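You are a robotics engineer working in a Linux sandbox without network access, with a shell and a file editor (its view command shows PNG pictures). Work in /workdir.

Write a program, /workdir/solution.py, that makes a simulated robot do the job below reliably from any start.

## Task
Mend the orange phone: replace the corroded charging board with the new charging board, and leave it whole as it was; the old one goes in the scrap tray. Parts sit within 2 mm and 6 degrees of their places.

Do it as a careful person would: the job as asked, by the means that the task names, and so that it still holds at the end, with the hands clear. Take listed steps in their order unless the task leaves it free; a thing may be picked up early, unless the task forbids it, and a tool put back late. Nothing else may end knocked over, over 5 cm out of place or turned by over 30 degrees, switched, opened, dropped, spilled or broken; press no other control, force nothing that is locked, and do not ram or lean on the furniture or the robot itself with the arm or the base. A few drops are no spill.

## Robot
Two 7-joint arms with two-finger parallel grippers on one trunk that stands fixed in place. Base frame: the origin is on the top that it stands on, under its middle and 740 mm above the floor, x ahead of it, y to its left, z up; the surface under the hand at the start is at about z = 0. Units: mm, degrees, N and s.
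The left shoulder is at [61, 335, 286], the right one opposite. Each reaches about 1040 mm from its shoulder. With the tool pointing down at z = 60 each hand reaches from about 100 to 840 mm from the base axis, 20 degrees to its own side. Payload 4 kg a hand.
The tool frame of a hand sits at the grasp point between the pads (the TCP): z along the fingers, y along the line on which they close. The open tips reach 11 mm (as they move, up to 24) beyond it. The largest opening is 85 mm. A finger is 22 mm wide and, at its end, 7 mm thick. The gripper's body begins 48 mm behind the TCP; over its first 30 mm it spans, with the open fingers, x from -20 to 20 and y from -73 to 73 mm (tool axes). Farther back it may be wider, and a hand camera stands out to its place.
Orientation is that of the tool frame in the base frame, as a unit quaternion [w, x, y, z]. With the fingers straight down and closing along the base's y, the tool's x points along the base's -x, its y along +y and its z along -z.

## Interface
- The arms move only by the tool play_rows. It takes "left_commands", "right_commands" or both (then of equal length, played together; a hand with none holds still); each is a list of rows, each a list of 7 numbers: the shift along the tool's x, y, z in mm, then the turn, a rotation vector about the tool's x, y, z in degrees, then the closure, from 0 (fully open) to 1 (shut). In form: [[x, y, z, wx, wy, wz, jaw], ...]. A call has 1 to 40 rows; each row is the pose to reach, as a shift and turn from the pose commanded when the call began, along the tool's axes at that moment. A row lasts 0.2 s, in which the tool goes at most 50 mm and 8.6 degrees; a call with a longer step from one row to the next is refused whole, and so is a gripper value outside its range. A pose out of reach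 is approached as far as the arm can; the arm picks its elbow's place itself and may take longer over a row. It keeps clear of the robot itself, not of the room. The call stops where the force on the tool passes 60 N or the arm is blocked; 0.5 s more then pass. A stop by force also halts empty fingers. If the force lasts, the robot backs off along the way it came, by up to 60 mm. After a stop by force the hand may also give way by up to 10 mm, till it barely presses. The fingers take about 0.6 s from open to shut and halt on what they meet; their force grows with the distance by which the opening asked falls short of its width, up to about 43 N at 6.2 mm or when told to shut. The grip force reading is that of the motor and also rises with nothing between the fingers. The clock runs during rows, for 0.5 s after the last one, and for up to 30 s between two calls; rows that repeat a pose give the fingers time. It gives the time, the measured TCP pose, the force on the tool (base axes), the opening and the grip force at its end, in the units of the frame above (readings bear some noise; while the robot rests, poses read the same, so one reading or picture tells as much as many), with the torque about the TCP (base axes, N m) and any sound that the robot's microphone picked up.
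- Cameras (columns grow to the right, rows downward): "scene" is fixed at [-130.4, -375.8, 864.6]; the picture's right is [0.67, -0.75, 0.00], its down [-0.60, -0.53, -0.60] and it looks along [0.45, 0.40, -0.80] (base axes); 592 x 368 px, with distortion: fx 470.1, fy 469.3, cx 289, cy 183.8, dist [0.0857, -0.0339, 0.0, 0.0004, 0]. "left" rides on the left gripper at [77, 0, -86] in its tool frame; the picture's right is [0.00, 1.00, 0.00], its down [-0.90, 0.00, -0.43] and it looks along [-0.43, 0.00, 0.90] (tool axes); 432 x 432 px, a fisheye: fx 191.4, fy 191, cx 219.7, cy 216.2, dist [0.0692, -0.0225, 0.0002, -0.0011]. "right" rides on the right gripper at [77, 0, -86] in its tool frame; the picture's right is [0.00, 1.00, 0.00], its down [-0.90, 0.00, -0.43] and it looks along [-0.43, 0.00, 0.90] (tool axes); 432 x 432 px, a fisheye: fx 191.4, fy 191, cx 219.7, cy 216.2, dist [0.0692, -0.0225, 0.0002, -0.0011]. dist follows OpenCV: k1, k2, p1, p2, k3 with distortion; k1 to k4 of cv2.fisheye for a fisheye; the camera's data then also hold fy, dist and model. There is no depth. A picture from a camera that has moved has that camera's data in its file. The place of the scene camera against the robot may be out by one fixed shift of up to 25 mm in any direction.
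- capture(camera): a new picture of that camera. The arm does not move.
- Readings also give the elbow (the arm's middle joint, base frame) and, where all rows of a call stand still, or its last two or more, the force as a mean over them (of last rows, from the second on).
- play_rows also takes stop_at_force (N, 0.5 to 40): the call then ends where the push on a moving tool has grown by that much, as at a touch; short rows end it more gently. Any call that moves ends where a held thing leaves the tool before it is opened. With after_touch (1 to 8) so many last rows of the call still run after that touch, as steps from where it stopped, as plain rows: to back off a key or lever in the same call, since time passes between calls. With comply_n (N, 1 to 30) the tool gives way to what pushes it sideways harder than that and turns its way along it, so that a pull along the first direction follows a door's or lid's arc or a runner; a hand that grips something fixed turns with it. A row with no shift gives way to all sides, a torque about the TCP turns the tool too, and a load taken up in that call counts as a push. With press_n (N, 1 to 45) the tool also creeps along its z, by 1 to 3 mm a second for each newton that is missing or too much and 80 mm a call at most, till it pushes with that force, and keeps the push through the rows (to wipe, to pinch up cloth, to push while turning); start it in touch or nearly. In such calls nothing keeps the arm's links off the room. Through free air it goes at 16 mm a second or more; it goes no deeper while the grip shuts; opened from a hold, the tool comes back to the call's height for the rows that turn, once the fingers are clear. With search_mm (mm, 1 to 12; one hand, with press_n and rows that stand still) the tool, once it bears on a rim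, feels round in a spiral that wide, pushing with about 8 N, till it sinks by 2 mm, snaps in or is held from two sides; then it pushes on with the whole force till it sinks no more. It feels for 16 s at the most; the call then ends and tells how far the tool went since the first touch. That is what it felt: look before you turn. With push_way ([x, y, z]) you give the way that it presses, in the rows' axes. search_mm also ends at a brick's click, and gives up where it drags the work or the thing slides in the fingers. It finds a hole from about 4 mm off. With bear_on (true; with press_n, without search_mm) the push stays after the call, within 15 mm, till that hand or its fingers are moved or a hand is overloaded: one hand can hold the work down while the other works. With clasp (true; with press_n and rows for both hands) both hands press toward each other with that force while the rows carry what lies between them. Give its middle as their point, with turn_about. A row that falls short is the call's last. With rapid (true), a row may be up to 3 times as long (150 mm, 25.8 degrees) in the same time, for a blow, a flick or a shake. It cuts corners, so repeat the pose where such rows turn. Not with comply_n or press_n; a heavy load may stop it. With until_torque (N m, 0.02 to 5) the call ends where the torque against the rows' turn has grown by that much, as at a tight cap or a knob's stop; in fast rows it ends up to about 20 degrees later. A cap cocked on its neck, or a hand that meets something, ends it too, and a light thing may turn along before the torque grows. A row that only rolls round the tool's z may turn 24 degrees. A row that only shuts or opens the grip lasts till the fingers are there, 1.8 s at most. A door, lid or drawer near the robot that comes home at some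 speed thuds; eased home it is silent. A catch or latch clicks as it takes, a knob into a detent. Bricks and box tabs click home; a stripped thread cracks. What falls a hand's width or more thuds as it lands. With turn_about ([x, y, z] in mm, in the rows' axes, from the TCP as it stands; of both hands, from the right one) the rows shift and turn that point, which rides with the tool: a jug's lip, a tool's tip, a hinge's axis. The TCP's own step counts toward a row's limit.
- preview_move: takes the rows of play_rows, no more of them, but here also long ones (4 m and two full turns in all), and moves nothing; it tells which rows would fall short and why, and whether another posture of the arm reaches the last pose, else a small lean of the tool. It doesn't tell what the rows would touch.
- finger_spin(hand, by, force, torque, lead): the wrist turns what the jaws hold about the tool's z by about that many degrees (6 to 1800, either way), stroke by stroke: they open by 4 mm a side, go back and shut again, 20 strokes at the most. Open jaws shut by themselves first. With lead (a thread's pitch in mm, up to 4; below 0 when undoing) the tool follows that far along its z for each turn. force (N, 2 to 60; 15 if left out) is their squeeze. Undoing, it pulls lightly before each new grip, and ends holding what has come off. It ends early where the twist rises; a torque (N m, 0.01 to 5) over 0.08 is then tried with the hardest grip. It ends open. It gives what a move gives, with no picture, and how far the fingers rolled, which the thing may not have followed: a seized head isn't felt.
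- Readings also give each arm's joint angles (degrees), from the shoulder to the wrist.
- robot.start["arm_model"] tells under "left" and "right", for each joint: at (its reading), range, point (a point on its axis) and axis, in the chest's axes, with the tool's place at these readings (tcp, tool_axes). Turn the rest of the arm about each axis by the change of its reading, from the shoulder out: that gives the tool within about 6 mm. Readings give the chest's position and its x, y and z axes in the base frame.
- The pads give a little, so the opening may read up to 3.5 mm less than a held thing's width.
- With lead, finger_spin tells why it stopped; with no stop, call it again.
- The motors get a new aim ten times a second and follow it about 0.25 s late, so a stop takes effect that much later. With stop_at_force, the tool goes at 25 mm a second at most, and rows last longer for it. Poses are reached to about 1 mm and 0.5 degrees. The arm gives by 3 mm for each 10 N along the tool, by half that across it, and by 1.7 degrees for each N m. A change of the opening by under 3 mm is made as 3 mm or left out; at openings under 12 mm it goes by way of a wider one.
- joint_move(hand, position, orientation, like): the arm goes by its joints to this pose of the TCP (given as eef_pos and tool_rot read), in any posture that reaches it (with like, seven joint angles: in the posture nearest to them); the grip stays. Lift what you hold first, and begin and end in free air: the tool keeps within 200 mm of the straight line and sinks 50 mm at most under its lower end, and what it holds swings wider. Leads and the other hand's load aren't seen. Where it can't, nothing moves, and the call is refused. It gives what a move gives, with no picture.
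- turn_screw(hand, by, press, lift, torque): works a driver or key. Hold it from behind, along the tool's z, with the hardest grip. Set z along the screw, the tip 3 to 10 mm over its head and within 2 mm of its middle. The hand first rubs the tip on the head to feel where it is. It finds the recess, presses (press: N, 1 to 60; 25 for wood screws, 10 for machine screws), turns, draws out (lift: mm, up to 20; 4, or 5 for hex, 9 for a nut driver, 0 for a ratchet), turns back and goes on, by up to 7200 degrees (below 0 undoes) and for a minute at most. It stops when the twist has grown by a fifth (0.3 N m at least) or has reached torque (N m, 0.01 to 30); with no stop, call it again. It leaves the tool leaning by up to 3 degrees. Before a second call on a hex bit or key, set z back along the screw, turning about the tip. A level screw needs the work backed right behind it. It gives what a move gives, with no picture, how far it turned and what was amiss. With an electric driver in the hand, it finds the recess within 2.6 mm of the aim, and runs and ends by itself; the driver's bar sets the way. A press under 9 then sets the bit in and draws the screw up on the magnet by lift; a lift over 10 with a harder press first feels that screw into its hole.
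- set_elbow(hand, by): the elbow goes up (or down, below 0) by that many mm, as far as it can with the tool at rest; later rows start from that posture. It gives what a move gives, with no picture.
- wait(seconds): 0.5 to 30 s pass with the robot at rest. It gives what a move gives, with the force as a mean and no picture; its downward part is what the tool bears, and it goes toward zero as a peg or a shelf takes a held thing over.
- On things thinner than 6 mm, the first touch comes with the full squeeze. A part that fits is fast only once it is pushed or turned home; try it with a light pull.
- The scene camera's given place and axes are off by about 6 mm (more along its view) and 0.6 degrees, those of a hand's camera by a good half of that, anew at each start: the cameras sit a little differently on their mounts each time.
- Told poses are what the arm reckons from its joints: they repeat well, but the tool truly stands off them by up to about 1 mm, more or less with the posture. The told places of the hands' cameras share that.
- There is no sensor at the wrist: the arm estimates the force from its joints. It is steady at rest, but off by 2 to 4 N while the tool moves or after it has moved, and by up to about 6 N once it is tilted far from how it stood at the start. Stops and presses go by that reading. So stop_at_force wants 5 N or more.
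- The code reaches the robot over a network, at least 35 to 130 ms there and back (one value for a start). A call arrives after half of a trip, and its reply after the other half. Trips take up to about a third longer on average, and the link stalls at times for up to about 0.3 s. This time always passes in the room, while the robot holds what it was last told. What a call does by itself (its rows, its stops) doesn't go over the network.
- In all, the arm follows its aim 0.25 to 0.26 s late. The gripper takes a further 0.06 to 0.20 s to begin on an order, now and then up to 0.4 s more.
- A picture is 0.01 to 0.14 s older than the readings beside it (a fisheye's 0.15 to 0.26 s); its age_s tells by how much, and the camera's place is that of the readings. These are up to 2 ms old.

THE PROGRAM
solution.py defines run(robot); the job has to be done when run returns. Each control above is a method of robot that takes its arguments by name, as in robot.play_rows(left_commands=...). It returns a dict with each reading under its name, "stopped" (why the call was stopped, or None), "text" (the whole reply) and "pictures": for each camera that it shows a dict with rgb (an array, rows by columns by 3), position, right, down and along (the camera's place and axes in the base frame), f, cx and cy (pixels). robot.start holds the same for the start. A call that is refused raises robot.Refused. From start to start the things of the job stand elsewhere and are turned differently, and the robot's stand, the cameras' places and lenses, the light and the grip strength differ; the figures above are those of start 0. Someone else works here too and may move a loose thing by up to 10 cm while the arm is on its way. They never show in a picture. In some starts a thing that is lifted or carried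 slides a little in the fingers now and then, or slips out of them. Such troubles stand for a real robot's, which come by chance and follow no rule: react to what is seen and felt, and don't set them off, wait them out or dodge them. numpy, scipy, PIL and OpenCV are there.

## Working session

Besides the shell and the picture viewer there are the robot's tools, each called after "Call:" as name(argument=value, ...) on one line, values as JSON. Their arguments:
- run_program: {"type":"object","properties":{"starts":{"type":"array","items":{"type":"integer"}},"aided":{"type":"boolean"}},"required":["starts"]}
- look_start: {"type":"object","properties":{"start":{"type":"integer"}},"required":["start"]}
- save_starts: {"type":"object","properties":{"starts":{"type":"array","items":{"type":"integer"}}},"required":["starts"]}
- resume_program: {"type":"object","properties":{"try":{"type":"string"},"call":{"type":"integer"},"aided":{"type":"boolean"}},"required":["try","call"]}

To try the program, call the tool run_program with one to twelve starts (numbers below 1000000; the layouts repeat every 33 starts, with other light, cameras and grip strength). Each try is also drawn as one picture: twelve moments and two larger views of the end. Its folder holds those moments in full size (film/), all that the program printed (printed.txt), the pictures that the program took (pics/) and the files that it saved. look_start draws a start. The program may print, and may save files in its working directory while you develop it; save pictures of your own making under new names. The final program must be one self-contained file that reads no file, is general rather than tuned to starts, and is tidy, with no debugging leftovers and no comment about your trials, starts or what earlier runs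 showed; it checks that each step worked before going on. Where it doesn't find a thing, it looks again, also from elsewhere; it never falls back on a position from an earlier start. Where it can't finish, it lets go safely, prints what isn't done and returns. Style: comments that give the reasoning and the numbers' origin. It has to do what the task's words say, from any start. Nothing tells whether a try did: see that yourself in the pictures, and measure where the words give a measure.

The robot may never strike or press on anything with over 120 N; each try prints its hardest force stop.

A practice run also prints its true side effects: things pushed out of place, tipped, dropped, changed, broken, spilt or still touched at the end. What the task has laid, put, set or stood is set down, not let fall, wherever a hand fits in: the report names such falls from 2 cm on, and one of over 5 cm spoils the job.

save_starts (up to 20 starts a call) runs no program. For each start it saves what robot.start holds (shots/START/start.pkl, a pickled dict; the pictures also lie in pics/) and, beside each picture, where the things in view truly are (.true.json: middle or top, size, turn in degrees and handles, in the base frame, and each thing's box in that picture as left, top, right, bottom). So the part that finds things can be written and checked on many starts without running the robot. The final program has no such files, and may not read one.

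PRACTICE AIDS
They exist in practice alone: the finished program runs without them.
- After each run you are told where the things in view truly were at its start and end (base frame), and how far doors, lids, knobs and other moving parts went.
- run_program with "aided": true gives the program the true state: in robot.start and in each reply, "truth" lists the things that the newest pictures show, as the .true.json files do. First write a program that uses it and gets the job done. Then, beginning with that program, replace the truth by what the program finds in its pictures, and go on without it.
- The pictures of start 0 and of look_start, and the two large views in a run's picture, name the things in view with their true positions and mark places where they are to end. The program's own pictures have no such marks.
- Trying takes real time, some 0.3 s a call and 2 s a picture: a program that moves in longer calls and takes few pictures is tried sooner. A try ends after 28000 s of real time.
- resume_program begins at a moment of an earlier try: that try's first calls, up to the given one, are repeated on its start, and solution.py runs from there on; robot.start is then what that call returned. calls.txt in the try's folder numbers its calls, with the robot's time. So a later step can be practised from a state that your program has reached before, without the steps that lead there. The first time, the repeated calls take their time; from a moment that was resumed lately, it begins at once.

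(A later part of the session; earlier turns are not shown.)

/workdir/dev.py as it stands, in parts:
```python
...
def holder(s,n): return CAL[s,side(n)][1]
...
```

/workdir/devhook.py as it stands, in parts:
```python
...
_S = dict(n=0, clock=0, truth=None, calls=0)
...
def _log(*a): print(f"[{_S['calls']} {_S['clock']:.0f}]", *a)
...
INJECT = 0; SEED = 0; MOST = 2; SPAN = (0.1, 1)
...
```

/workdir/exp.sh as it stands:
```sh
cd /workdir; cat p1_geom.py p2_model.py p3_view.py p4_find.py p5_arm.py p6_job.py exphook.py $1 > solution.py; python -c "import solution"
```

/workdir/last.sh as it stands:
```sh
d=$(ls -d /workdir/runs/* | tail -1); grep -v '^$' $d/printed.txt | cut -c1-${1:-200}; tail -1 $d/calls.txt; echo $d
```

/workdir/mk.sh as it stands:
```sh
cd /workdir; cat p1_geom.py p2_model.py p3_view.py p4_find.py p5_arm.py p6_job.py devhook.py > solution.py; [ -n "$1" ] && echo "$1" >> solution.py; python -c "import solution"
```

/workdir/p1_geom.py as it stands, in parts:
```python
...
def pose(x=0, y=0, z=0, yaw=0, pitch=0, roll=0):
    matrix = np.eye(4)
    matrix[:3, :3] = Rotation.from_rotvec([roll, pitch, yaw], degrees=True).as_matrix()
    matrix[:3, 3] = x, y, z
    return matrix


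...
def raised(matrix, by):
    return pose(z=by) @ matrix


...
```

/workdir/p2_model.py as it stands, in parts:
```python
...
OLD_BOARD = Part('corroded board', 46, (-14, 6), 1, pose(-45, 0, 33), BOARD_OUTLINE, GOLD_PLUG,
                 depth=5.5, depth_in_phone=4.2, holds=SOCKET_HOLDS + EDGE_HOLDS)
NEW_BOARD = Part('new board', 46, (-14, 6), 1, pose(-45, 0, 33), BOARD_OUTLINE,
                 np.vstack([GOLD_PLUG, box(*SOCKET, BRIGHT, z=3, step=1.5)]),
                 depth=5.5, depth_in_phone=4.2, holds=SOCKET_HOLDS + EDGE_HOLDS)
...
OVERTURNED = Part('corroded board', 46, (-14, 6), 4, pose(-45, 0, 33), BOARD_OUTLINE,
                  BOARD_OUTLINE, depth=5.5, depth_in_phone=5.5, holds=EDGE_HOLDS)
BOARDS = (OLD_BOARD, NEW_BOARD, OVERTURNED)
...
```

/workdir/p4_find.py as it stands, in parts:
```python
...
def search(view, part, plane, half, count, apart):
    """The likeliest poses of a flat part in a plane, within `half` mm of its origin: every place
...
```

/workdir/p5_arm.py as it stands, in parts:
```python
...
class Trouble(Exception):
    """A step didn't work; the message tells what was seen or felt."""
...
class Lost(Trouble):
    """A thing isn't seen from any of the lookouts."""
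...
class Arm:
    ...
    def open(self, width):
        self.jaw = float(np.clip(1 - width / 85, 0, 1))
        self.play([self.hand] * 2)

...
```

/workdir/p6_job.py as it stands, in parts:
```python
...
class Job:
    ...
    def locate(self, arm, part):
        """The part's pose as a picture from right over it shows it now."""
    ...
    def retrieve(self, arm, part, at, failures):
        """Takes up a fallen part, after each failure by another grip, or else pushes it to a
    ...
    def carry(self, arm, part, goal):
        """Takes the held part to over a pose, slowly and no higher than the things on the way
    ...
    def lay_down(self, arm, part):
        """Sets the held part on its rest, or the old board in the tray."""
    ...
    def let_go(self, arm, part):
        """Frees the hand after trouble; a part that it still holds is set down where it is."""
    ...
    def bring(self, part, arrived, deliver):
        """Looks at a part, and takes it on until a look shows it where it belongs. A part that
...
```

Call:
run_program(starts=[69,70,71,72,73,74,75,76,77,78,79,80])

```text
start 69: the program ran to its end; ended at 416 s after 218 calls; force stops 0; side effects: none; picture: runs/063_start69/film.png
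truly, at the start (base frame, mm): new charging board middle [76.0, -189.0, 15.0], turned -72.0 degrees; phone body middle [187.0, -40.0, 31.0], turned -90.0 degrees; orange back cover middle [187.0, -40.0, 34.0], turned -90.0 degrees; scrap tray top [237.0, -215.0, 4.0], turned -90.0 degrees; leaflet middle [483.0, -155.0, 133.0], turned -103.0 degrees; scrap tray middle [237.0, -215.0, 12.0], turned -90.0 degrees
truly, at the end (base frame, mm): rugged phone battery middle [184.0, -40.0, 32.0], turned -90.0 degrees; new charging board middle [138.0, -40.0, 34.0], turned -89.0 degrees; loudspeaker box middle [142.0, -40.0, 35.0], turned -90.0 degrees; coil plate middle [178.0, -40.0, 38.0], turned -89.0 degrees; phone body middle [187.0, -40.0, 31.0], turned -90.0 degrees; orange back cover middle [187.0, -40.0, 34.0], turned -90.0 degrees; corroded charging board middle [233.0, -214.0, 6.0], turned -90.0 degrees; scrap tray top [237.0, -215.0, 4.0], turned -90.0 degrees; leaflet middle [483.0, -155.0, 133.0], turned -103.0 degrees; scrap tray middle [237.0, -215.0, 12.0], turned -90.0 degrees; parts board middle [177.0, 145.0, 7.0], turned -90.0 degrees

start 70: the program ran to its end; ended at 701 s after 366 calls; force stops 0; side effects: none; picture: runs/063_start70/film.png
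truly, at the start (base frame, mm): new charging board middle [82.0, -173.0, 15.0], turned -94.0 degrees; phone body middle [187.0, -40.0, 31.0], turned -90.0 degrees; orange back cover middle [187.0, -40.0, 34.0], turned -90.0 degrees; scrap tray top [237.0, -215.0, 4.0], turned -90.0 degrees; leaflet middle [432.0, -110.0, 133.0], turned -93.0 degrees; scrap tray middle [237.0, -215.0, 12.0], turned -90.0 degrees
truly, at the end (base frame, mm): rugged phone battery middle [184.0, -40.0, 32.0], turned -90.0 degrees; new charging board middle [138.0, -40.0, 34.0], turned -90.0 degrees; loudspeaker box middle [142.0, -39.0, 35.0], turned -90.0 degrees; coil plate middle [178.0, -40.0, 38.0], turned -90.0 degrees; phone body middle [187.0, -40.0, 31.0], turned -90.0 degrees; orange back cover middle [187.0, -40.0, 34.0], turned -90.0 degrees; corroded charging board middle [232.0, -214.0, 5.0], turned -90.0 degrees; scrap tray top [237.0, -215.0, 4.0], turned -90.0 degrees; leaflet middle [432.0, -110.0, 133.0], turned -93.0 degrees; scrap tray middle [237.0, -215.0, 12.0], turned -90.0 degrees; parts board middle [177.0, 145.0, 7.0], turned -90.0 degrees

start 71: the program ran to its end; ended at 428 s after 221 calls; force stops 0; side effects: none; picture: runs/063_start71/film.png
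truly, at the start (base frame, mm): new charging board middle [59.0, -208.0, 15.0], turned -109.0 degrees; phone body middle [187.0, -40.0, 31.0], turned -90.0 degrees; orange back cover middle [187.0, -40.0, 34.0], turned -90.0 degrees; scrap tray top [237.0, -215.0, 4.0], turned -90.0 degrees; leaflet middle [471.0, -124.0, 133.0], turned -101.0 degrees; scrap tray middle [237.0, -215.0, 12.0], turned -90.0 degrees
truly, at the end (base frame, mm): rugged phone battery middle [184.0, -40.0, 32.0], turned -90.0 degrees; new charging board middle [139.0, -40.0, 34.0], turned -90.0 degrees; loudspeaker box middle [142.0, -40.0, 35.0], turned -90.0 degrees; coil plate middle [178.0, -41.0, 38.0], turned -90.0 degrees; phone body middle [187.0, -40.0, 31.0], turned -90.0 degrees; orange back cover middle [187.0, -40.0, 34.0], turned -90.0 degrees; corroded charging board middle [233.0, -214.0, 6.0], turned -90.0 degrees; scrap tray top [237.0, -215.0, 4.0], turned -90.0 degrees; leaflet middle [471.0, -124.0, 133.0], turned -101.0 degrees; scrap tray middle [237.0, -215.0, 12.0], turned -90.0 degrees; parts board middle [177.0, 145.0, 7.0], turned -90.0 degrees

start 72: the program ran to its end; ended at 434 s after 236 calls; force stops 0; side effects: none; picture: runs/063_start72/film.png
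truly, at the start (base frame, mm): new charging board middle [77.0, -185.0, 15.0], turned -77.0 degrees; phone body middle [187.0, -40.0, 31.0], turned -90.0 degrees; orange back cover middle [187.0, -40.0, 34.0], turned -90.0 degrees; scrap tray top [237.0, -215.0, 4.0], turned -90.0 degrees; leaflet middle [450.0, -150.0, 133.0], turned -74.0 degrees
truly, at the end (base frame, mm): rugged phone battery middle [184.0, -40.0, 32.0], turned -90.0 degrees; new charging board middle [138.0, -40.0, 34.0], turned -90.0 degrees; loudspeaker box middle [143.0, -40.0, 35.0], turned -90.0 degrees; coil plate middle [178.0, -40.0, 38.0], turned -90.0 degrees; phone body middle [187.0, -40.0, 31.0], turned -90.0 degrees; orange back cover middle [187.0, -40.0, 34.0], turned -90.0 degrees; corroded charging board middle [234.0, -214.0, 6.0], turned -90.0 degrees; scrap tray top [237.0, -215.0, 4.0], turned -90.0 degrees; leaflet middle [450.0, -150.0, 133.0], turned -74.0 degrees; scrap tray middle [237.0, -215.0, 12.0], turned -90.0 degrees; parts board middle [177.0, 145.0, 7.0], turned -90.0 degrees

start 73: the program ran to its end; ended at 418 s after 223 calls; force stops 0; side effects: none; picture: runs/063_start73/film.png
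truly, at the start (base frame, mm): new charging board middle [49.0, -167.0, 15.0], turned -90.0 degrees; phone body middle [187.0, -40.0, 31.0], turned -90.0 degrees; orange back cover middle [187.0, -40.0, 34.0], turned -90.0 degrees; scrap tray top [224.0, -170.0, 4.0], turned 102.0 degrees; leaflet middle [466.0, -113.0, 133.0], turned -73.0 degrees; scrap tray middle [224.0, -170.0, 12.0], turned 102.0 degrees
truly, at the end (base frame, mm): rugged phone battery middle [184.0, -40.0, 32.0], turned -90.0 degrees; new charging board middle [138.0, -40.0, 34.0], turned -90.0 degrees; loudspeaker box middle [142.0, -40.0, 35.0], turned -90.0 degrees; coil plate middle [178.0, -40.0, 38.0], turned -90.0 degrees; phone body middle [187.0, -40.0, 31.0], turned -90.0 degrees; orange back cover middle [187.0, -40.0, 34.0], turned -90.0 degrees; corroded charging board middle [220.0, -170.0, 6.0], turned -90.0 degrees; scrap tray top [224.0, -170.0, 4.0], turned 102.0 degrees; leaflet middle [466.0, -113.0, 133.0], turned -73.0 degrees; scrap tray middle [224.0, -170.0, 12.0], turned 102.0 degrees; parts board middle [177.0, 145.0, 7.0], turned -90.0 degrees

start 74: the program ran to its end; ended at 414 s after 225 calls; force stops 0; side effects: none; picture: runs/063_start74/film.png
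truly, at the start (base frame, mm): new charging board middle [99.0, -193.0, 15.0], turned -99.0 degrees; phone body middle [187.0, -40.0, 31.0], turned -90.0 degrees; orange back cover middle [187.0, -40.0, 34.0], turned -90.0 degrees; scrap tray top [237.0, -215.0, 4.0], turned -90.0 degrees; leaflet middle [474.0, -77.0, 133.0], turned -92.0 degrees; scrap tray middle [237.0, -215.0, 12.0], turned -90.0 degrees
truly, at the end (base frame, mm): rugged phone battery middle [184.0, -40.0, 32.0], turned -90.0 degrees; new charging board middle [138.0, -39.0, 34.0], turned -90.0 degrees; loudspeaker box middle [142.0, -39.0, 35.0], turned -90.0 degrees; coil plate middle [177.0, -40.0, 38.0], turned -90.0 degrees; phone body middle [187.0, -40.0, 31.0], turned -90.0 degrees; orange back cover middle [187.0, -40.0, 34.0], turned -90.0 degrees; corroded charging board middle [233.0, -215.0, 6.0], turned -90.0 degrees; scrap tray top [237.0, -215.0, 4.0], turned -90.0 degrees; leaflet middle [474.0, -77.0, 133.0], turned -92.0 degrees; scrap tray middle [237.0, -215.0, 12.0], turned -90.0 degrees; parts board middle [177.0, 145.0, 7.0], turned -90.0 degrees

start 75: the program ran to its end; ended at 426 s after 228 calls; force stops 0; side effects: none; picture: runs/063_start75/film.png
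truly, at the start (base frame, mm): new charging board middle [80.0, -191.0, 15.0], turned -110.0 degrees; phone body middle [187.0, -40.0, 31.0], turned -90.0 degrees; orange back cover middle [187.0, -40.0, 34.0], turned -90.0 degrees; scrap tray top [237.0, -215.0, 4.0], turned -90.0 degrees; leaflet middle [476.0, -60.0, 133.0], turned -99.0 degrees; scrap tray middle [237.0, -215.0, 12.0], turned -90.0 degrees
truly, at the end (base frame, mm): rugged phone battery middle [184.0, -40.0, 32.0], turned -90.0 degrees; new charging board middle [139.0, -39.0, 34.0], turned -90.0 degrees; loudspeaker box middle [143.0, -40.0, 35.0], turned -90.0 degrees; coil plate middle [178.0, -40.0, 38.0], turned -90.0 degrees; phone body middle [187.0, -40.0, 31.0], turned -90.0 degrees; orange back cover middle [187.0, -40.0, 34.0], turned -90.0 degrees; corroded charging board middle [233.0, -214.0, 6.0], turned -90.0 degrees; scrap tray top [237.0, -215.0, 4.0], turned -90.0 degrees; scrap tray middle [237.0, -215.0, 12.0], turned -90.0 degrees; leaflet middle [476.0, -60.0, 133.0], turned -99.0 degrees; parts board middle [177.0, 145.0, 7.0], turned -90.0 degrees

start 76: the program ran to its end; ended at 500 s after 270 calls; force stops 0; side effects: none; picture: runs/063_start76/film.png
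truly, at the start (base frame, mm): new charging board middle [87.0, -158.0, 15.0], turned -90.0 degrees; phone body middle [187.0, 10.0, 31.0], turned -90.0 degrees; orange back cover middle [187.0, 10.0, 34.0], turned -90.0 degrees; scrap tray top [245.0, -115.0, 4.0], turned 157.0 degrees; leaflet middle [482.0, -3.0, 133.0], turned -98.0 degrees; scrap tray middle [245.0, -115.0, 12.0], turned 157.0 degrees; parts board middle [177.0, 195.0, 7.0], turned -90.0 degrees
truly, at the end (base frame, mm): rugged phone battery middle [184.0, 10.0, 32.0], turned -90.0 degrees; new charging board middle [138.0, 10.0, 34.0], turned -90.0 degrees; loudspeaker box middle [142.0, 11.0, 35.0], turned -90.0 degrees; coil plate middle [177.0, 10.0, 38.0], turned -90.0 degrees; phone body middle [187.0, 10.0, 31.0], turned -90.0 degrees; orange back cover middle [187.0, 10.0, 34.0], turned -90.0 degrees; corroded charging board middle [241.0, -115.0, 6.0], turned -90.0 degrees; scrap tray top [245.0, -115.0, 4.0], turned 157.0 degrees; parts board middle [180.0, 190.0, 7.0], turned -89.0 degrees; scrap tray middle [245.0, -115.0, 12.0], turned 157.0 degrees; leaflet middle [482.0, -3.0, 133.0], turned -98.0 degrees

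start 77: the program ran to its end; ended at 414 s after 219 calls; force stops 0; side effects: none; picture: runs/063_start77/film.png
truly, at the start (base frame, mm): new charging board middle [135.0, -167.0, 15.0], turned -89.0 degrees; phone body middle [187.0, -40.0, 31.0], turned -90.0 degrees; orange back cover middle [187.0, -40.0, 34.0], turned -90.0 degrees; scrap tray top [237.0, -215.0, 4.0], turned -90.0 degrees; leaflet middle [466.0, -135.0, 133.0], turned -97.0 degrees
truly, at the end (base frame, mm): rugged phone battery middle [184.0, -40.0, 32.0], turned -90.0 degrees; new charging board middle [138.0, -40.0, 34.0], turned -90.0 degrees; loudspeaker box middle [142.0, -40.0, 35.0], turned -90.0 degrees; coil plate middle [178.0, -39.0, 38.0], turned -90.0 degrees; phone body middle [187.0, -40.0, 31.0], turned -90.0 degrees; orange back cover middle [187.0, -40.0, 34.0], turned -90.0 degrees; corroded charging board middle [233.0, -214.0, 6.0], turned -90.0 degrees; scrap tray top [237.0, -215.0, 4.0], turned -90.0 degrees; leaflet middle [466.0, -135.0, 133.0], turned -97.0 degrees; scrap tray middle [237.0, -215.0, 12.0], turned -90.0 degrees; parts board middle [177.0, 145.0, 7.0], turned -90.0 degrees; parts board middle [135.0, -167.0, 7.0], turned -89.0 degrees

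start 78: the program ran to its end; ended at 527 s after 295 calls; force stops 0; side effects: none; picture: runs/063_start78/film.png
truly, at the start (base frame, mm): new charging board middle [48.0, -138.0, 15.0], turned -104.0 degrees; phone body middle [187.0, 10.0, 31.0], turned -90.0 degrees; orange back cover middle [187.0, 10.0, 34.0], turned -90.0 degrees; scrap tray top [247.0, -109.0, 4.0], turned -161.0 degrees; leaflet middle [481.0, -110.0, 133.0], turned -92.0 degrees; scrap tray middle [247.0, -109.0, 12.0], turned -161.0 degrees; parts board middle [177.0, 195.0, 7.0], turned -90.0 degrees
truly, at the end (base frame, mm): rugged phone battery middle [184.0, 10.0, 32.0], turned -90.0 degrees; new charging board middle [139.0, 10.0, 34.0], turned -90.0 degrees; loudspeaker box middle [143.0, 11.0, 35.0], turned -90.0 degrees; coil plate middle [178.0, 10.0, 38.0], turned -90.0 degrees; phone body middle [187.0, 10.0, 31.0], turned -90.0 degrees; orange back cover middle [187.0, 10.0, 34.0], turned -90.0 degrees; corroded charging board middle [240.0, -109.0, 6.0], turned -89.0 degrees; scrap tray top [247.0, -109.0, 4.0], turned -162.0 degrees; leaflet middle [481.0, -110.0, 133.0], turned -92.0 degrees; parts board middle [177.0, 195.0, 7.0], turned -90.0 degrees; scrap tray middle [247.0, -109.0, 12.0], turned -162.0 degrees

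start 79: the program ran to its end; ended at 472 s after 245 calls; force stops 0; side effects: none; picture: runs/063_start79/film.png
truly, at the start (base frame, mm): new charging board middle [76.0, -177.0, 15.0], turned -75.0 degrees; phone body middle [187.0, -40.0, 31.0], turned -90.0 degrees; orange back cover middle [187.0, -40.0, 34.0], turned -90.0 degrees; scrap tray top [241.0, -170.0, 4.0], turned -21.0 degrees; leaflet middle [480.0, -94.0, 133.0], turned -79.0 degrees; scrap tray middle [241.0, -170.0, 12.0], turned -21.0 degrees
truly, at the end (base frame, mm): rugged phone battery middle [184.0, -40.0, 32.0], turned -90.0 degrees; new charging board middle [138.0, -40.0, 34.0], turned -90.0 degrees; loudspeaker box middle [142.0, -40.0, 35.0], turned -90.0 degrees; coil plate middle [178.0, -40.0, 38.0], turned -90.0 degrees; phone body middle [187.0, -40.0, 31.0], turned -90.0 degrees; orange back cover middle [187.0, -40.0, 34.0], turned -90.0 degrees; corroded charging board middle [239.0, -170.0, 6.0], turned -90.0 degrees; scrap tray top [241.0, -170.0, 4.0], turned -21.0 degrees; leaflet middle [480.0, -94.0, 133.0], turned -79.0 degrees; scrap tray middle [241.0, -170.0, 12.0], turned -21.0 degrees; parts board middle [177.0, 145.0, 7.0], turned -90.0 degrees

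start 80: the program ran to its end; ended at 451 s after 261 calls; force stops 0; side effects: none; picture: runs/063_start80/film.png
truly, at the start (base frame, mm): new charging board middle [99.0, -203.0, 15.0], turned -65.0 degrees; phone body middle [187.0, -40.0, 31.0], turned -90.0 degrees; orange back cover middle [187.0, -40.0, 34.0], turned -90.0 degrees; scrap tray top [237.0, -215.0, 4.0], turned -90.0 degrees; leaflet middle [440.0, 15.0, 133.0], turned -77.0 degrees; parts board middle [177.0, 145.0, 7.0], turned -90.0 degrees; scrap tray middle [237.0, -215.0, 12.0], turned -90.0 degrees
truly, at the end (base frame, mm): rugged phone battery middle [184.0, -40.0, 32.0], turned -90.0 degrees; new charging board middle [138.0, -40.0, 34.0], turned -90.0 degrees; loudspeaker box middle [142.0, -40.0, 35.0], turned -90.0 degrees; coil plate middle [178.0, -40.0, 38.0], turned -90.0 degrees; phone body middle [187.0, -40.0, 31.0], turned -90.0 degrees; orange back cover middle [187.0, -40.0, 34.0], turned -90.0 degrees; corroded charging board middle [232.0, -215.0, 6.0], turned -90.0 degrees; scrap tray top [237.0, -215.0, 4.0], turned -90.0 degrees; scrap tray middle [237.0, -215.0, 12.0], turned -90.0 degrees; leaflet middle [440.0, 15.0, 133.0], turned -77.0 degrees; parts board middle [177.0, 145.0, 7.0], turned -90.0 degrees; parts board middle [99.0, -203.0, 7.0], turned -65.0 degrees
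```

```bash
cd /workdir; python rep.py 063 | cut -c1-200
```

```text
== 063_start69 OK [218 415] END
    gauge #37 score 0.62 d [ 0.3 -0. 0.6 -0.3 -0.2 -0. ] coil plate 
    gauge #41 score 1.00 d [-0.3 0. -5.8 0.2 -0.2 -0. ] back cover 
== 063_start70 OK [366 701] END
    loudspeaker box: the board under it comes along
    corroded board: stopped in row 9 (left hand): the held thing left the tool; the commanded pose is now the measured one
    examine #28 corroded board None
    examine #35 corroded board None
    examine #37 corroded board None
    examine #40 corroded board None
    examine #42 corroded board None
    examine #45 corroded board None
    examine #47 corroded board None
    examine #54 corroded board [ 138.2 -116.4 4. -89.4 0. -0. ]
    corroded board: it had to be pushed to where there is more room
    examine #60 corroded board [ 158.6 -115.2 4. 77.8 0. 0. ]
== 063_start71 OK [221 428] END
    coil plate: stopped in row 40 (right hand): the held thing left the tool; the commanded pose is now the measured one
    examine #13 coil plate [177.1 110. 14.7 15. 0. -0. ]
    gauge #30 score 1.00 d [ 1.7 -0.4 -0. 0.4 0. 0. ] corroded bo
== 063_start72 OK [236 434] END
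    loudspeaker box: the board under it comes along
    confirm #27 score 0.64 d [-0.3 0.2 -0. 1.6 -0. 0. ] corroded bo
== 063_start73 OK [223 418] END
== 063_start74 OK [225 414] END
== 063_start75 OK [228 426] END
== 063_start76 OK [270 500] END
    gauge #36 score 0.63 d [-0.2 0. 0. 0.3 0.3 0.1] loudspeaker
    coil plate: stopped in row 12 (right hand): the held thing left the tool; the commanded pose is now the measured one
    examine #39 coil plate [176.9 160.4 14.7 38. -0. 0. ]
== 063_start77 OK [219 414] END
== 063_start78 OK [295 527] END
    loudspeaker box: the board under it comes along
    loudspeaker box: the board under it comes along
    corroded board: stopped in row 17 (left hand): the held thing left the tool; the commanded pose is now the measured one
    examine #30 corroded board [225.5 -87.8 17.5 1.5 10.6 25. ]
    corroded board: the fingers closed to 6.7 mm
    examine #34 corroded board [226.4 -90.2 16.7 -1.4 8.8 28.6]
    confirm #37 score 0.90 d [-1.7 -0.1 -0. 2. -0. 0. ] corroded bo
    confirm #40 score 0.89 d [-0.2 1.8 -0. 0.6 -0. 0. ] corroded bo
== 063_start79 OK [245 472] END
    confirm #23 score 0.00 d [0. 0. 0. 0. 0. 0.] loudspeaker
    examine #26 corroded board [141.1 -40.6 33. 0. 0. 0. ]
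    corroded board: stopped in row 12 (left hand): the held thing left the tool; the commanded pose is now the measured one
    examine #29 corroded board [ 165.1 -114.7 6.8 -36.4 3.7 13.6]
    confirm #39 score 1.00 d [0.1 0.8 0. 3.7 0. 0. ] new board [
== 063_start80 OK [261 451] END
    loudspeaker box: the board under it comes along
    loudspeaker box: the board under it comes along/workdir/rep.py:15: DeprecationWarning: 'count' is passed as positional argument
  if b.startswith('examine') and (b.endswith('None') or 'new' not in b or any('DROP new' in o for o in out)): out.append(re.sub(r'\[.*?\]','',b,1))
```

```bash
cd /workdir && for s in 78 79 70; do grep -v '^$' runs/063_start$s/printed.txt | grep -E -B3 -A1 "REST corr|corroded board: stopped" | grep -E "REST corr|PICK|stopped|examine" | cut -c1-170; echo; done; for s in 71 76; do grep -v '^$' runs/063_start$s/printed.txt | grep -B3 -A2 "left the tool" | cut -c1-170; done
```

```text
[118 205] REST corroded board [ 245.3 -109.5   24.    18.4]
[124 213]    examine #26 new board [  49.4 -138.8   14.9  -12.3   -4.8   -3. ] [  49.2 -140.7   14.   -14.1   -0.    -0. ]
[138 239] PICK corroded board [  0.1   0.  -18.2  -0.   -0.    0. ] w 45.9 depth 3.3
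corroded board: stopped in row 17 (left hand): the held thing left the tool; the commanded pose is now the measured one
[147 252]    examine #30 corroded board [218.7 -86.4   6.6   8.1  15.9  17.4] [225.5 -87.8  17.5   1.5  10.6  25. ]
[149 262] REST corroded board [ 245.4 -108.7   24.    18.4]
[169 296]    examine #34 corroded board [221.9 -89.9   8.8   1.   13.8  24.3] [226.4 -90.2  16.7  -1.4   8.8  28.6]
[171 306] REST corroded board [ 245.1 -109.5   24.    18.4]

[85 176] REST corroded board [ 241.1 -169.4   24.   -21.2]
[91 183]    examine #22 new board [  83.2 -175.8   21.5   13.7   -5.4    3.3] [  78.8 -176.    14.    15.5   -0.    -0. ]
[107 219] PICK corroded board [ -0.1   0.  -18.3  -0.   -0.   -0. ] w 46.0 depth 3.2
corroded board: stopped in row 12 (left hand): the held thing left the tool; the commanded pose is now the measured one
[116 232]    examine #29 corroded board [ 164.1 -114.9    6.4  -36.2    1.9   12.6] [ 165.1 -114.7    6.8  -36.4    3.7   13.6]
[119 242] REST corroded board [ 241.1 -169.4   24.   -21.2]

[103 202] REST corroded board [ 236.6 -213.8   24.   -90. ]
[109 210]    examine #24 new board [  87.8 -171.9   18.9   -0.8   -1.5   -0.7] [  85.1 -172.9   14.    -3.3   -0.    -0. ]
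[120 234] PICK corroded board [  0.7   0.  -18.6  -0.    0.   -0. ] w 46.1 depth 2.9
corroded board: stopped in row 9 (left hand): the held thing left the tool; the commanded pose is now the measured one
[129 244]    examine #28 corroded board [ 158.9 -105.1   28.6   89.   -10.2   13.5] None
[176 350]    examine #47 corroded board [115.  202.1  32.9   0.7   4.   -1. ] None
[190 381]    examine #54 corroded board [ 138.5 -114.8    5.1  -88.4    4.     7.4] [ 138.2 -116.4    4.   -89.4    0.    -0. ]
[193 392] REST corroded board [ 236.8 -213.8   24.   -90. ]
[221 441]    examine #60 corroded board [ 156.6 -122.8    2.1 -102.1    6.8    5.2] [ 158.6 -115.2    4.    77.8    0.     0. ]
[224 452] REST corroded board [ 236.6 -213.7   24.   -90. ]

[45 86]    feel False [178.4 -40.2  52.5   0.2  -0.1   0.1] left 0.6 F [-0.9  1.  -0.1]
[49 92]    feel False [178.4 -40.3  61.2   0.2  -0.1   0.1] left 0.4 F [0.  1.5 0.1]
[49 92] PICK coil plate [ -0.4   0.  -14.    0.    0.    0. ] w 48.0 depth 7.2
coil plate: stopped in row 40 (right hand): the held thing left the tool; the commanded pose is now the measured one
[58 113]    examine #13 coil plate [177.2 110.1  15.3  14.8  -0.3  -0. ] [177.1 110.   14.7  15.    0.   -0. ]
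[58 113] LOC coil plate [177.1 110.   14.7  15.    0.   -0. ] 
[184 327]    gauge #36 score 0.63 d [-0.2  0.   0.   0.3  0.3  0.1]
[185 330]    feel False [177.6 160.3  37.1  -0.5  -0.2  -0.5] left 1.3 F [-0.8 -0.8 -0.2]
[185 330] PICK coil plate [ -0.    0.  -14.4   0.3   0.3   0.1] w 47.9 depth 6.8
coil plate: stopped in row 12 (right hand): the held thing left the tool; the commanded pose is now the measured one
[194 346]    examine #39 coil plate [176.7 160.6  14.9  37.9  -0.2   0.2] [176.9 160.4  14.7  38.   -0.    0. ]
[194 346] LOC coil plate [176.9 160.4  14.7  38.   -0.    0. ] 
```

```bash
cd /workdir && cat exphook.py; grep -v '^$' runs/063_start78/printed.txt | grep -E "SURVEY left" ; sed -n 136,143p runs/063_start78/calls.txt
cat > x15.py <<'E'
def exp(robot):
    j=Job(robot); a=j.left; a.at_work=True; a.jaw=1-43/85
    j.holder=a.holder=pose(186.8,10,0); j.tray=pose(245.3,-109.5,24,18.4); j.rests[NEW_BOARD]=pose(45.3,-139.7,14,-14.1); j.places[NEW_BOARD]=pose(49.2,-140.7,14,-14.1)
    a.grasp=pose(0.1,0,-18.2); a.held_width=46
    mv=a.move
    def move(*g,step=40):
        print(np.array([x[:3,3] for x in g]).round(1).T)
        g=[raised(x,UP) for x in g]
        mv(*g,step=step)
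    a.move=move
    try: j.carry(a,OLD_BOARD,pose(245.3,-109.5,5,0))
    except Trouble as t: print(t)
    print(a.hand[:3,3],a.opening)
UP=15
E
sh exp.sh x15.py
```

```text
import pickle as _pk, traceback as _tb
np.set_printoptions(precision=1, suppress=True, linewidth=200)
def six(T): return np.r_[T[:3, 3], Rotation.from_matrix(T[:3, :3]).as_rotvec(degrees=True)[::-1]]
_n=[0]
def tell(a, key, tag=''):
    r=a.robot.capture(camera=a.side); T=[t for t in r['truth'] if t['name'].startswith(key) and 'centre' in t]
    if not T: T=[t for t in a.robot.capture(camera='scene')['truth'] if t['name'].startswith(key) and 'centre' in t]
    _n[0]+=1
    _pk.dump(dict(pic=r['pictures'][a.side],hand=a.hand,w=a.opening,mount=a.mount,balance=a.balance,holder=a.holder,grasp=a.grasp,truth=r['truth']),open(f'{_n[0]:03}_x.pkl','wb'))
    print(f'#{_n[0]}',tag,'hand',six(a.hand),'w',a.opening,'F',a.force,[(t['centre'],t['yaw']+90,t['tilt'],t['foot_top_z']) for t in T])
    return T[0] if T else None
def run(robot):
    try: exp(robot)
    except Exception: print(_tb.format_exc()[-900:])
    print('\n'*3000)
[116 202] SURVEY left [186.2   9.4   0.3  -0.2   0.    0. ] [ 1.7 -2.  -0.1  0.  -0.2  0.1]
136 235.6 s play_rows
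137 236.7 s play_rows
138 239.3 s play_rows
139 243.1 s play_rows
140 244.2 s play_rows
141 245.4 s play_rows
142 246.7 s play_rows
143 246.8 s capture
```

Call:
resume_program(try="063_start78", call=138)

```text
start 78: the program ran to its end; ended at 243 s after 1 calls; force stops 0; side effects: none; picture: runs/064_start78/film.png
truly, at the start (base frame, mm): new charging board middle [48.0, -138.0, 15.0], turned -104.0 degrees; phone body middle [187.0, 10.0, 31.0], turned -90.0 degrees; orange back cover middle [187.0, 10.0, 34.0], turned -90.0 degrees; scrap tray top [247.0, -109.0, 4.0], turned -161.0 degrees; leaflet middle [481.0, -110.0, 133.0], turned -92.0 degrees; scrap tray middle [247.0, -109.0, 12.0], turned -161.0 degrees; parts board middle [177.0, 195.0, 7.0], turned -90.0 degrees
truly, at the end (base frame, mm): rugged phone battery middle [184.0, 10.0, 32.0], turned -90.0 degrees; new charging board middle [48.0, -138.0, 15.0], turned -104.0 degrees; coil plate middle [177.0, 161.0, 14.0], turned -89.0 degrees; phone body middle [187.0, 10.0, 31.0], turned -90.0 degrees; orange back cover middle [54.0, 166.0, 6.0], turned 0.0 degrees; corroded charging board middle [190.0, -67.0, 3.0], turned -163.0 degrees; scrap tray top [247.0, -109.0, 4.0], turned -161.0 degrees; scrap tray middle [247.0, -109.0, 12.0], turned -161.0 degrees; parts board middle [48.0, -138.0, 7.0], turned -104.0 degrees; leaflet middle [481.0, -110.0, 133.0], turned -92.0 degrees; parts board middle [177.0, 195.0, 7.0], turned -90.0 degrees
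```

```bash
cd /workdir && sh last.sh 250
```

```text
[[ 141.1  141.1  147.6  154.1  160.6  167.1  173.6  180.1  186.6  193.2  199.7  206.2  212.7  219.2  225.7  232.2  238.7  245.2]
 [  10.1   10.1    2.6   -4.8  -12.3  -19.8  -27.3  -34.7  -42.2  -49.7  -57.2  -64.6  -72.1  -79.6  -87.1  -94.6 -102.  -109.5]
 [  64.7   64.7   64.7   64.7   64.7   64.7   63.2   63.2   63.2   63.2   62.5   56.5   50.2   50.2   50.2   50.2   50.2   50.2]]
stopped in row 16 (left hand): the held thing left the tool; the commanded pose is now the measured one
[224.7 -85.2  65.3] 42.8
139 242.9 s play_rows
/workdir/runs/064_start78
```

```bash
cd /workdir && cat > h1.py <<'E'
ATTEMPTS=12; SEED=5; MOST=99; SPAN=(0.15,0.9); INJECT={'corr':1}
_scrap=Job.scrap; _bring=Job.bring
def _b2(s,part,*a): _S['last']=part; return _bring(s,part,*a)
Job.bring=_b2
_lg=Job.let_go
def _lg2(s,arm,part):
    if part in BOARDS: INJECT.clear()
    _lg(s,arm,part)
Job.let_go=_lg2
def _loop(s,_):
    _scrap(s,_); arm=s.left
    for k in range(6):
        part=_S['last']; s.places[part]=s.places.pop(OLD_BOARD)
        for f in range(4):
            try: s.retrieve(arm,part,s.locate(arm,part),f); break
            except Trouble: s.let_go(arm,part)
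        else: break
        try:
            s.carry(arm,part,arm.holder@part.seat); INJECT['corr']=1; s.lay_down(arm,part)
        except Trouble: s.let_go(arm,part)
        _log('EPISODE',k)
        order=(OLD_BOARD, OVERTURNED, OLD_BOARD)
        for part in order:
            with suppress(Lost):
                s.bring(part, s.scrapped, s.lay_down); s.places[OLD_BOARD]=s.places.pop(part); break
        else: raise Lost('not found')
    print('is mended'); raise Trouble('injected end')
Job.scrap=_loop
E
sh mk.sh "$(cat h1.py)"
```

```text
(no output)
```

Call:
run_program(starts=[78,79,70,63], aided=true)

```text
start 78: the program ran to its end; ended at 1596 s after 793 calls; force stops 0; side effects: none; picture: runs/065_start78/film.png
truly, at the start (base frame, mm): new charging board middle [48.0, -138.0, 15.0], turned -104.0 degrees; phone body middle [187.0, 10.0, 31.0], turned -90.0 degrees; orange back cover middle [187.0, 10.0, 34.0], turned -90.0 degrees; scrap tray top [247.0, -109.0, 4.0], turned -161.0 degrees; leaflet middle [481.0, -110.0, 133.0], turned -92.0 degrees; scrap tray middle [247.0, -109.0, 12.0], turned -161.0 degrees; parts board middle [177.0, 195.0, 7.0], turned -90.0 degrees
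truly, at the end (base frame, mm): rugged phone battery middle [184.0, 10.0, 32.0], turned -90.0 degrees; new charging board middle [48.0, -138.0, 15.0], turned -104.0 degrees; loudspeaker box middle [206.0, 240.0, 15.0], turned -90.0 degrees; coil plate middle [176.0, 160.0, 14.0], turned -90.0 degrees; phone body middle [187.0, 10.0, 31.0], turned -90.0 degrees; orange back cover middle [54.0, 166.0, 6.0], turned 0.0 degrees; corroded charging board middle [139.0, 8.0, 39.0], turned -90.0 degrees; scrap tray top [244.0, -109.0, 4.0], turned -162.0 degrees; leaflet middle [481.0, -110.0, 133.0], turned -92.0 degrees; parts board middle [177.0, 195.0, 7.0], turned -90.0 degrees; scrap tray middle [244.0, -109.0, 12.0], turned -162.0 degrees

start 79: the program ran to its end; ended at 1837 s after 884 calls; force stops 0; side effects: none; picture: runs/065_start79/film.png
truly, at the start (base frame, mm): new charging board middle [76.0, -177.0, 15.0], turned -75.0 degrees; phone body middle [187.0, -40.0, 31.0], turned -90.0 degrees; orange back cover middle [187.0, -40.0, 34.0], turned -90.0 degrees; scrap tray top [241.0, -170.0, 4.0], turned -21.0 degrees; leaflet middle [480.0, -94.0, 133.0], turned -79.0 degrees; scrap tray middle [241.0, -170.0, 12.0], turned -21.0 degrees
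truly, at the end (base frame, mm): rugged phone battery middle [184.0, -40.0, 32.0], turned -90.0 degrees; new charging board middle [76.0, -177.0, 15.0], turned -75.0 degrees; loudspeaker box middle [207.0, 191.0, 15.0], turned -90.0 degrees; coil plate middle [177.0, 111.0, 14.0], turned -90.0 degrees; phone body middle [187.0, -40.0, 31.0], turned -90.0 degrees; orange back cover middle [54.0, 165.0, 6.0], turned 0.0 degrees; corroded charging board middle [183.0, -113.0, 9.0], turned -122.0 degrees; scrap tray top [243.0, -166.0, 4.0], turned -20.0 degrees; leaflet middle [480.0, -94.0, 133.0], turned -79.0 degrees; scrap tray middle [243.0, -166.0, 12.0], turned -20.0 degrees; parts board middle [177.0, 145.0, 7.0], turned -90.0 degrees

start 70: the program ran to its end; ended at 906 s after 452 calls; force stops 0; side effects: none; picture: runs/065_start70/film.png
truly, at the start (base frame, mm): new charging board middle [82.0, -173.0, 15.0], turned -94.0 degrees; phone body middle [187.0, -40.0, 31.0], turned -90.0 degrees; orange back cover middle [187.0, -40.0, 34.0], turned -90.0 degrees; scrap tray top [237.0, -215.0, 4.0], turned -90.0 degrees; leaflet middle [432.0, -110.0, 133.0], turned -93.0 degrees; scrap tray middle [237.0, -215.0, 12.0], turned -90.0 degrees
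truly, at the end (base frame, mm): rugged phone battery middle [184.0, -40.0, 32.0], turned -90.0 degrees; new charging board middle [82.0, -173.0, 15.0], turned -94.0 degrees; loudspeaker box middle [208.0, 190.0, 15.0], turned -90.0 degrees; coil plate middle [177.0, 110.0, 14.0], turned -90.0 degrees; phone body middle [187.0, -40.0, 31.0], turned -90.0 degrees; orange back cover middle [54.0, 167.0, 6.0], turned 0.0 degrees; corroded charging board middle [236.0, -234.0, 6.0], turned -23.0 degrees; scrap tray top [237.0, -218.0, 4.0], turned -90.0 degrees; leaflet middle [432.0, -110.0, 133.0], turned -93.0 degrees; scrap tray middle [237.0, -218.0, 12.0], turned -90.0 degrees; parts board middle [177.0, 145.0, 7.0], turned -90.0 degrees

start 63: the program ran to its end; ended at 636 s after 309 calls; force stops 0; side effects: none; picture: runs/065_start63/film.png
truly, at the start (base frame, mm): new charging board middle [84.0, -148.0, 15.0], turned -115.0 degrees; phone body middle [187.0, 10.0, 31.0], turned -90.0 degrees; orange back cover middle [187.0, 10.0, 34.0], turned -90.0 degrees; scrap tray top [206.0, -136.0, 4.0], turned -85.0 degrees; leaflet middle [431.0, -126.0, 133.0], turned -108.0 degrees; parts board middle [177.0, 195.0, 7.0], turned -90.0 degrees; scrap tray middle [206.0, -136.0, 12.0], turned -85.0 degrees
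truly, at the end (base frame, mm): rugged phone battery middle [184.0, 10.0, 32.0], turned -90.0 degrees; new charging board middle [84.0, -148.0, 15.0], turned -115.0 degrees; loudspeaker box middle [208.0, 241.0, 15.0], turned -90.0 degrees; coil plate middle [177.0, 161.0, 14.0], turned -90.0 degrees; phone body middle [187.0, 10.0, 31.0], turned -90.0 degrees; orange back cover middle [55.0, 165.0, 6.0], turned 0.0 degrees; corroded charging board middle [184.0, -63.0, 2.0], turned -6.0 degrees; scrap tray top [206.0, -136.0, 4.0], turned -85.0 degrees; leaflet middle [431.0, -126.0, 133.0], turned -108.0 degrees; parts board middle [177.0, 195.0, 7.0], turned -90.0 degrees; scrap tray middle [206.0, -136.0, 12.0], turned -85.0 degrees
```

```bash
cd /workdir; python rec.py 065 2 | cut -c1-260
```

```text
== 065_start63 FAIL [309 636] END 1 drops
    @105 corroded board [178 -72 50] T(182,-67,18 y47 t41) 
        0 at [185 -65 16 39 3 -38] #32 2 best -1 use -1 w9 [-10 0] [39 3 -38] T(182,-67,18 y47 t41) it is out of the arm's reach 
        1 at [185 -65 16 40 2 -37] #36 2 best -2 use -2 w9 [-5 0] [40 2 -37] T(182,-67,18 y47 t41) it is out of the arm's reach 
        2 at [185 -66 15 37 12 -40] #40 2 best 0 use 0 w9 [-17 0] [37 12 -40] T(182,-67,18 y47 t41) it is out of the arm's reach 
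        3 at [185 -66 18 40 -1 -38] #44 4 best -1 use -1 w20 [-4 -22] [-52 5 -11] T(182,-67,18 y47 t41) SHOVE False [130 -150 150 0 0 -0] closed to 17.2 mm 
        4 at [184 -60 1 83 -0 -0] #49 10 best -9 use -23 w9 [-17 0] [83 0 0] T(184,-63,2 y84 t0) SHOVE False [129 -150 149 0 -0 0] are stopped before they reach it 
        ...0 0] are stopped before they reach it Stopped: the corroded board doesn't get to its place
== 065_start70 OK [452 906] END 4 drops
    @279 corroded board [167 -105 66] T(164,-114,5 y-9 t165) 
        0 at [160 -113 10 170 -23 -3] #86 5 best 0 use 0 w20 [-4 22] [-99 -0 0] T(164,-114,5 y-9 t165) GOT 20.0 
        0 at [237 -215 8 -89 0 0] #91 3 best 0 use 0 w20 [-4 0] [1 0 0] T(238,-211,5 y91 t166) 
        1 at [238 -212 8 91 -0 0] #94 3 best 0 use 0 w20 [-4 22] [1 0 0] T(238,-216,5 y91 t166)
== 065_start78 FAIL [793 1596] END 7 drops
    @343 corroded board [158 -21 72] T(164,-63,5 y26 t165) 
        0 at [167 -63 11 26 -5 16] #118 2 best -1 use -1 w20 [-4 22] [-65 -5 7] T(164,-63,5 y26 t165) closed to 16.8 mm 
        1 at [167 -63 11 20 -5 15] #123 3 best 0 use -2 w46 [-16 0] [21 3 14] T(163,-63,5 y21 t165) closed to 33.9 mm 
        2 at [165 -59 12 19 -5 17] #127 3 best 0 use -2 w46 [-16 0] [20 3 16] T(161,-59,6 y20 t163) closed to 44.5 mm 
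        3 at [157 -61 11 -159 24 6] #132 3 best 0 use 0 w20 [-4 -22] [-72 -4 6] T(161,-59,6 y20 t163) SHOVE True [160 -60 37 18 -15 2]  
        4 at [147 -72 11 -153 23 6] #138 3 best 0 use 0 w20 [-4 -22] [-65 -5 7] T(149,-69,5 y28 t167) closed to 17.6 mm 
        ... -110 8 90 -0 0] #153 5 best 0 use 0 w46 [-4 0] [-90 0 -0] T(245,-113,5 y90 t166) GOT 46.0
    @667 corroded board [131 9 72] T(139,8,39 y0 t54) Stopped: not found
== 065_start79 FAIL [884 1837] END 5 drops
    @115 corroded board [170 -78 65] T(166,-82,25 y0 t36) 
        0 at [170 -81 25 0 -2 35] #30 5 best 0 use 0 w9 [-10 0] [0 -2 35] T(166,-82,25 y0 t36) it is out of the arm's reach 
        1 at [170 -81 26 -0 -3 34] #34 5 best 0 use 0 w9 [-5 0] [-0 -3 34] T(166,-82,25 y0 t36) it is out of the arm's reach 
        2 at [170 -81 26 -0 -4 35] #38 5 best 0 use 0 w9 [0 0] [-0 -4 35] T(166,-82,25 y0 t36) it is out of the arm's reach 
        3 at [170 -81 25 1 -0 34] #42 5 best 0 use 0 w9 [-17 0] [1 -0 34] T(166,-82,25 y0 t36) SHOVE True [166 -73 63 -89 12 12]  
        4 at [170 -106 9 1 -2 18] #47 5 best 0 use 0 w20 [-4 22] [-89 -2 2] T(166,-106,10 y2 t20) GOT 20.0 
        ...0 -171 8 91 -0 0] #86 4 best 0 use 0 w46 [-4 0] [-89 -0 0] T(240,-174,5 y90 t166) GOT 46.0
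    @343 corroded board [166 -73 67] T(177,-88,11 y112 t166) 
        0 at [176 -85 14 113 -0 0] #118 1 best 0 use 0 w46 [-16 0] [-67 -0 0] T(177,-88,11 y112 t166) GOT 46.0 
        0 at [243 -167 8 -178 -0 -0] #125 1 best 0 use 0 w20 [-4 0] [-88 0 -0] T(247,-167,5 y181 t166) 
        1 at [254 -167 8 2 0 -0] #128 1 best 0 use 0 w20 [-4 0] [-88 0 -0] T(250,-167,5 y182 t166) GOT 20.0
    @490 corroded board [157 -63 69] T(164,-98,11 y183 t166) 
        0 at [169 -98 14 2 0 -0] #157 1 best 0 use 0 w20 [-4 0] [-88 0 -0] T(164,-98,11 y183 t166) closed to 16.4 mm 
        1 at [163 -98 14 -178 -0 -0] #161 1 best 0 use 0 w20 [-4 0] [-88 0 -0] T(166,-98,11 y182 t166) closed to 16.0 mm 
        2 at [165 -98 14 -178 -0 -0] #165 1 best 0 use 0 w20 [-4 0] [-88 0 -0] T(168,-98,11 y183 t166) GOT 20.0 
        0 at [243 -166 8 -96 -0 -0] #170 6 best 0 use 0 w46 [-4 0] [-96 0 -0] T(244,-161,5 y269 t166) 
        1 at [246 -157 8 88 -0 -0] #174 5 best 0 use 0 w46 [8 0] [-92 -0 0] T(245,-161,5 y269 t166) GOT 46.0
    @725 corroded board [185 -107 63] T(183,-113,9 y-32 t15) Stopped: not found
14 of 17
```

```bash
cd /workdir && python - <<'E'
import glob,re
from collections import defaultdict
N=defaultdict(int); S=defaultdict(list); X=defaultdict(list)
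for d in sorted(glob.glob('runs/*')):
    if d[5:8]<'023' or not glob.glob(d+'/printed.txt'): continue
    L=[l.rstrip() for l in open(d+'/printed.txt') if l.strip()]; cur=None
    for l in L:
        m=re.search(r'PICK (\w+)',l)
        if m: cur=m[1]; N[cur]+=1; continue
        if 'DROP' in l or 'LOC' in l: cur=None
        if cur and 'gauge' in l:
            v=[float(x) for x in re.findall(r'-?\d+\.?\d*',l.split(' d ')[1])]
            if v[2]<-1.5: S[cur].append((d[5:].replace('_start','_'),v[2]))
        if cur and 'left the tool' in l: X[cur].append(d[5:].replace('_start','_')); cur=None
for k in N: print(k,N[k],'slides',S[k],'slips',X[k])
E
```

```text
back 153 slides [('023_16', -1.7), ('026_31', -1.7), ('026_40', -3.4), ('026_41', -4.6), ('059_52', -1.9), ('060_60', -2.3), ('063_69', -5.8)] slips ['023_2']
coil 175 slides [('026_35', -3.8), ('059_53', -4.1), ('060_57', -3.5)] slips ['023_2', '026_39', '063_71', '063_76']
loudspeaker 160 slides [] slips ['042_47']
corroded 87 slides [] slips ['042_45', '060_57', '063_70', '063_78', '063_79', '065_70']
new 98 slides [('063_71', -1.6)] slips []
```

```bash
cd /workdir && grep -v '^$' runs/065_start79/printed.txt | sed -n '/\[725 /,$p' | cut -c1-120 | head -8; grep -v '^$' runs/065_start78/printed.txt | sed -n '/\[667 /,$p' | cut -c1-120 | head -8
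```

```text
[725 1503] DROP corroded board [ 185. -107.   63.] T(183,-113,9 y-32 t15)
[727 1506] EPISODE 4
[733 1513]    examine #187 corroded board [ 182.1 -110.5   38.5   89.3  -18.5    4.6] None
[741 1530]    examine #191 corroded board [ 186.6 -113.6    4.   -30.5  -12.1    3.7] None
[747 1542]    examine #194 corroded board [ 186.7 -114.7    8.8  -32.2  -22.2   -2.8] None
[753 1556]    examine #197 corroded board [ 187.1 -115.7    6.1  -30.8    2.2   13.6] None
[759 1571]    examine #200 corroded board [ 99.7 129.4  15.1  -0.1  10.2   1.2] None
[760 1580] TEXT ['left hand out of reach, approached as far as the arm can: row 2 (row 2: joint 4 at its end (1 is at th
[667 1319] DROP corroded board [131.   9.  72.] T(139,8,39 y0 t54)
[669 1321] EPISODE 4
[679 1336]    examine #168 corroded board [211.9 -65.5  31.5  87.1   6.5 -13.8] None
[682 1349] TEXT ['left hand out of reach, approached as far as the arm can: row 2 (row 2: joint 4 at its end (1 is at th
[685 1351] TEXT ['left hand out of reach, approached as far as the arm can: row 2 (row 2: joint 4 at its end (1 is at th
[687 1353]    examine #171 corroded board [ 98.8 200.4  12.6   0.7   9.8  -1.9] None
[691 1365]    examine #173 corroded board [ 96.9 129.    9.5  -0.1   6.2   0.2] None
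[696 1384] TEXT ['left hand out of reach, approached as far as the arm can: row 2 (row 2: joint 4 at its end (1 is at th
```

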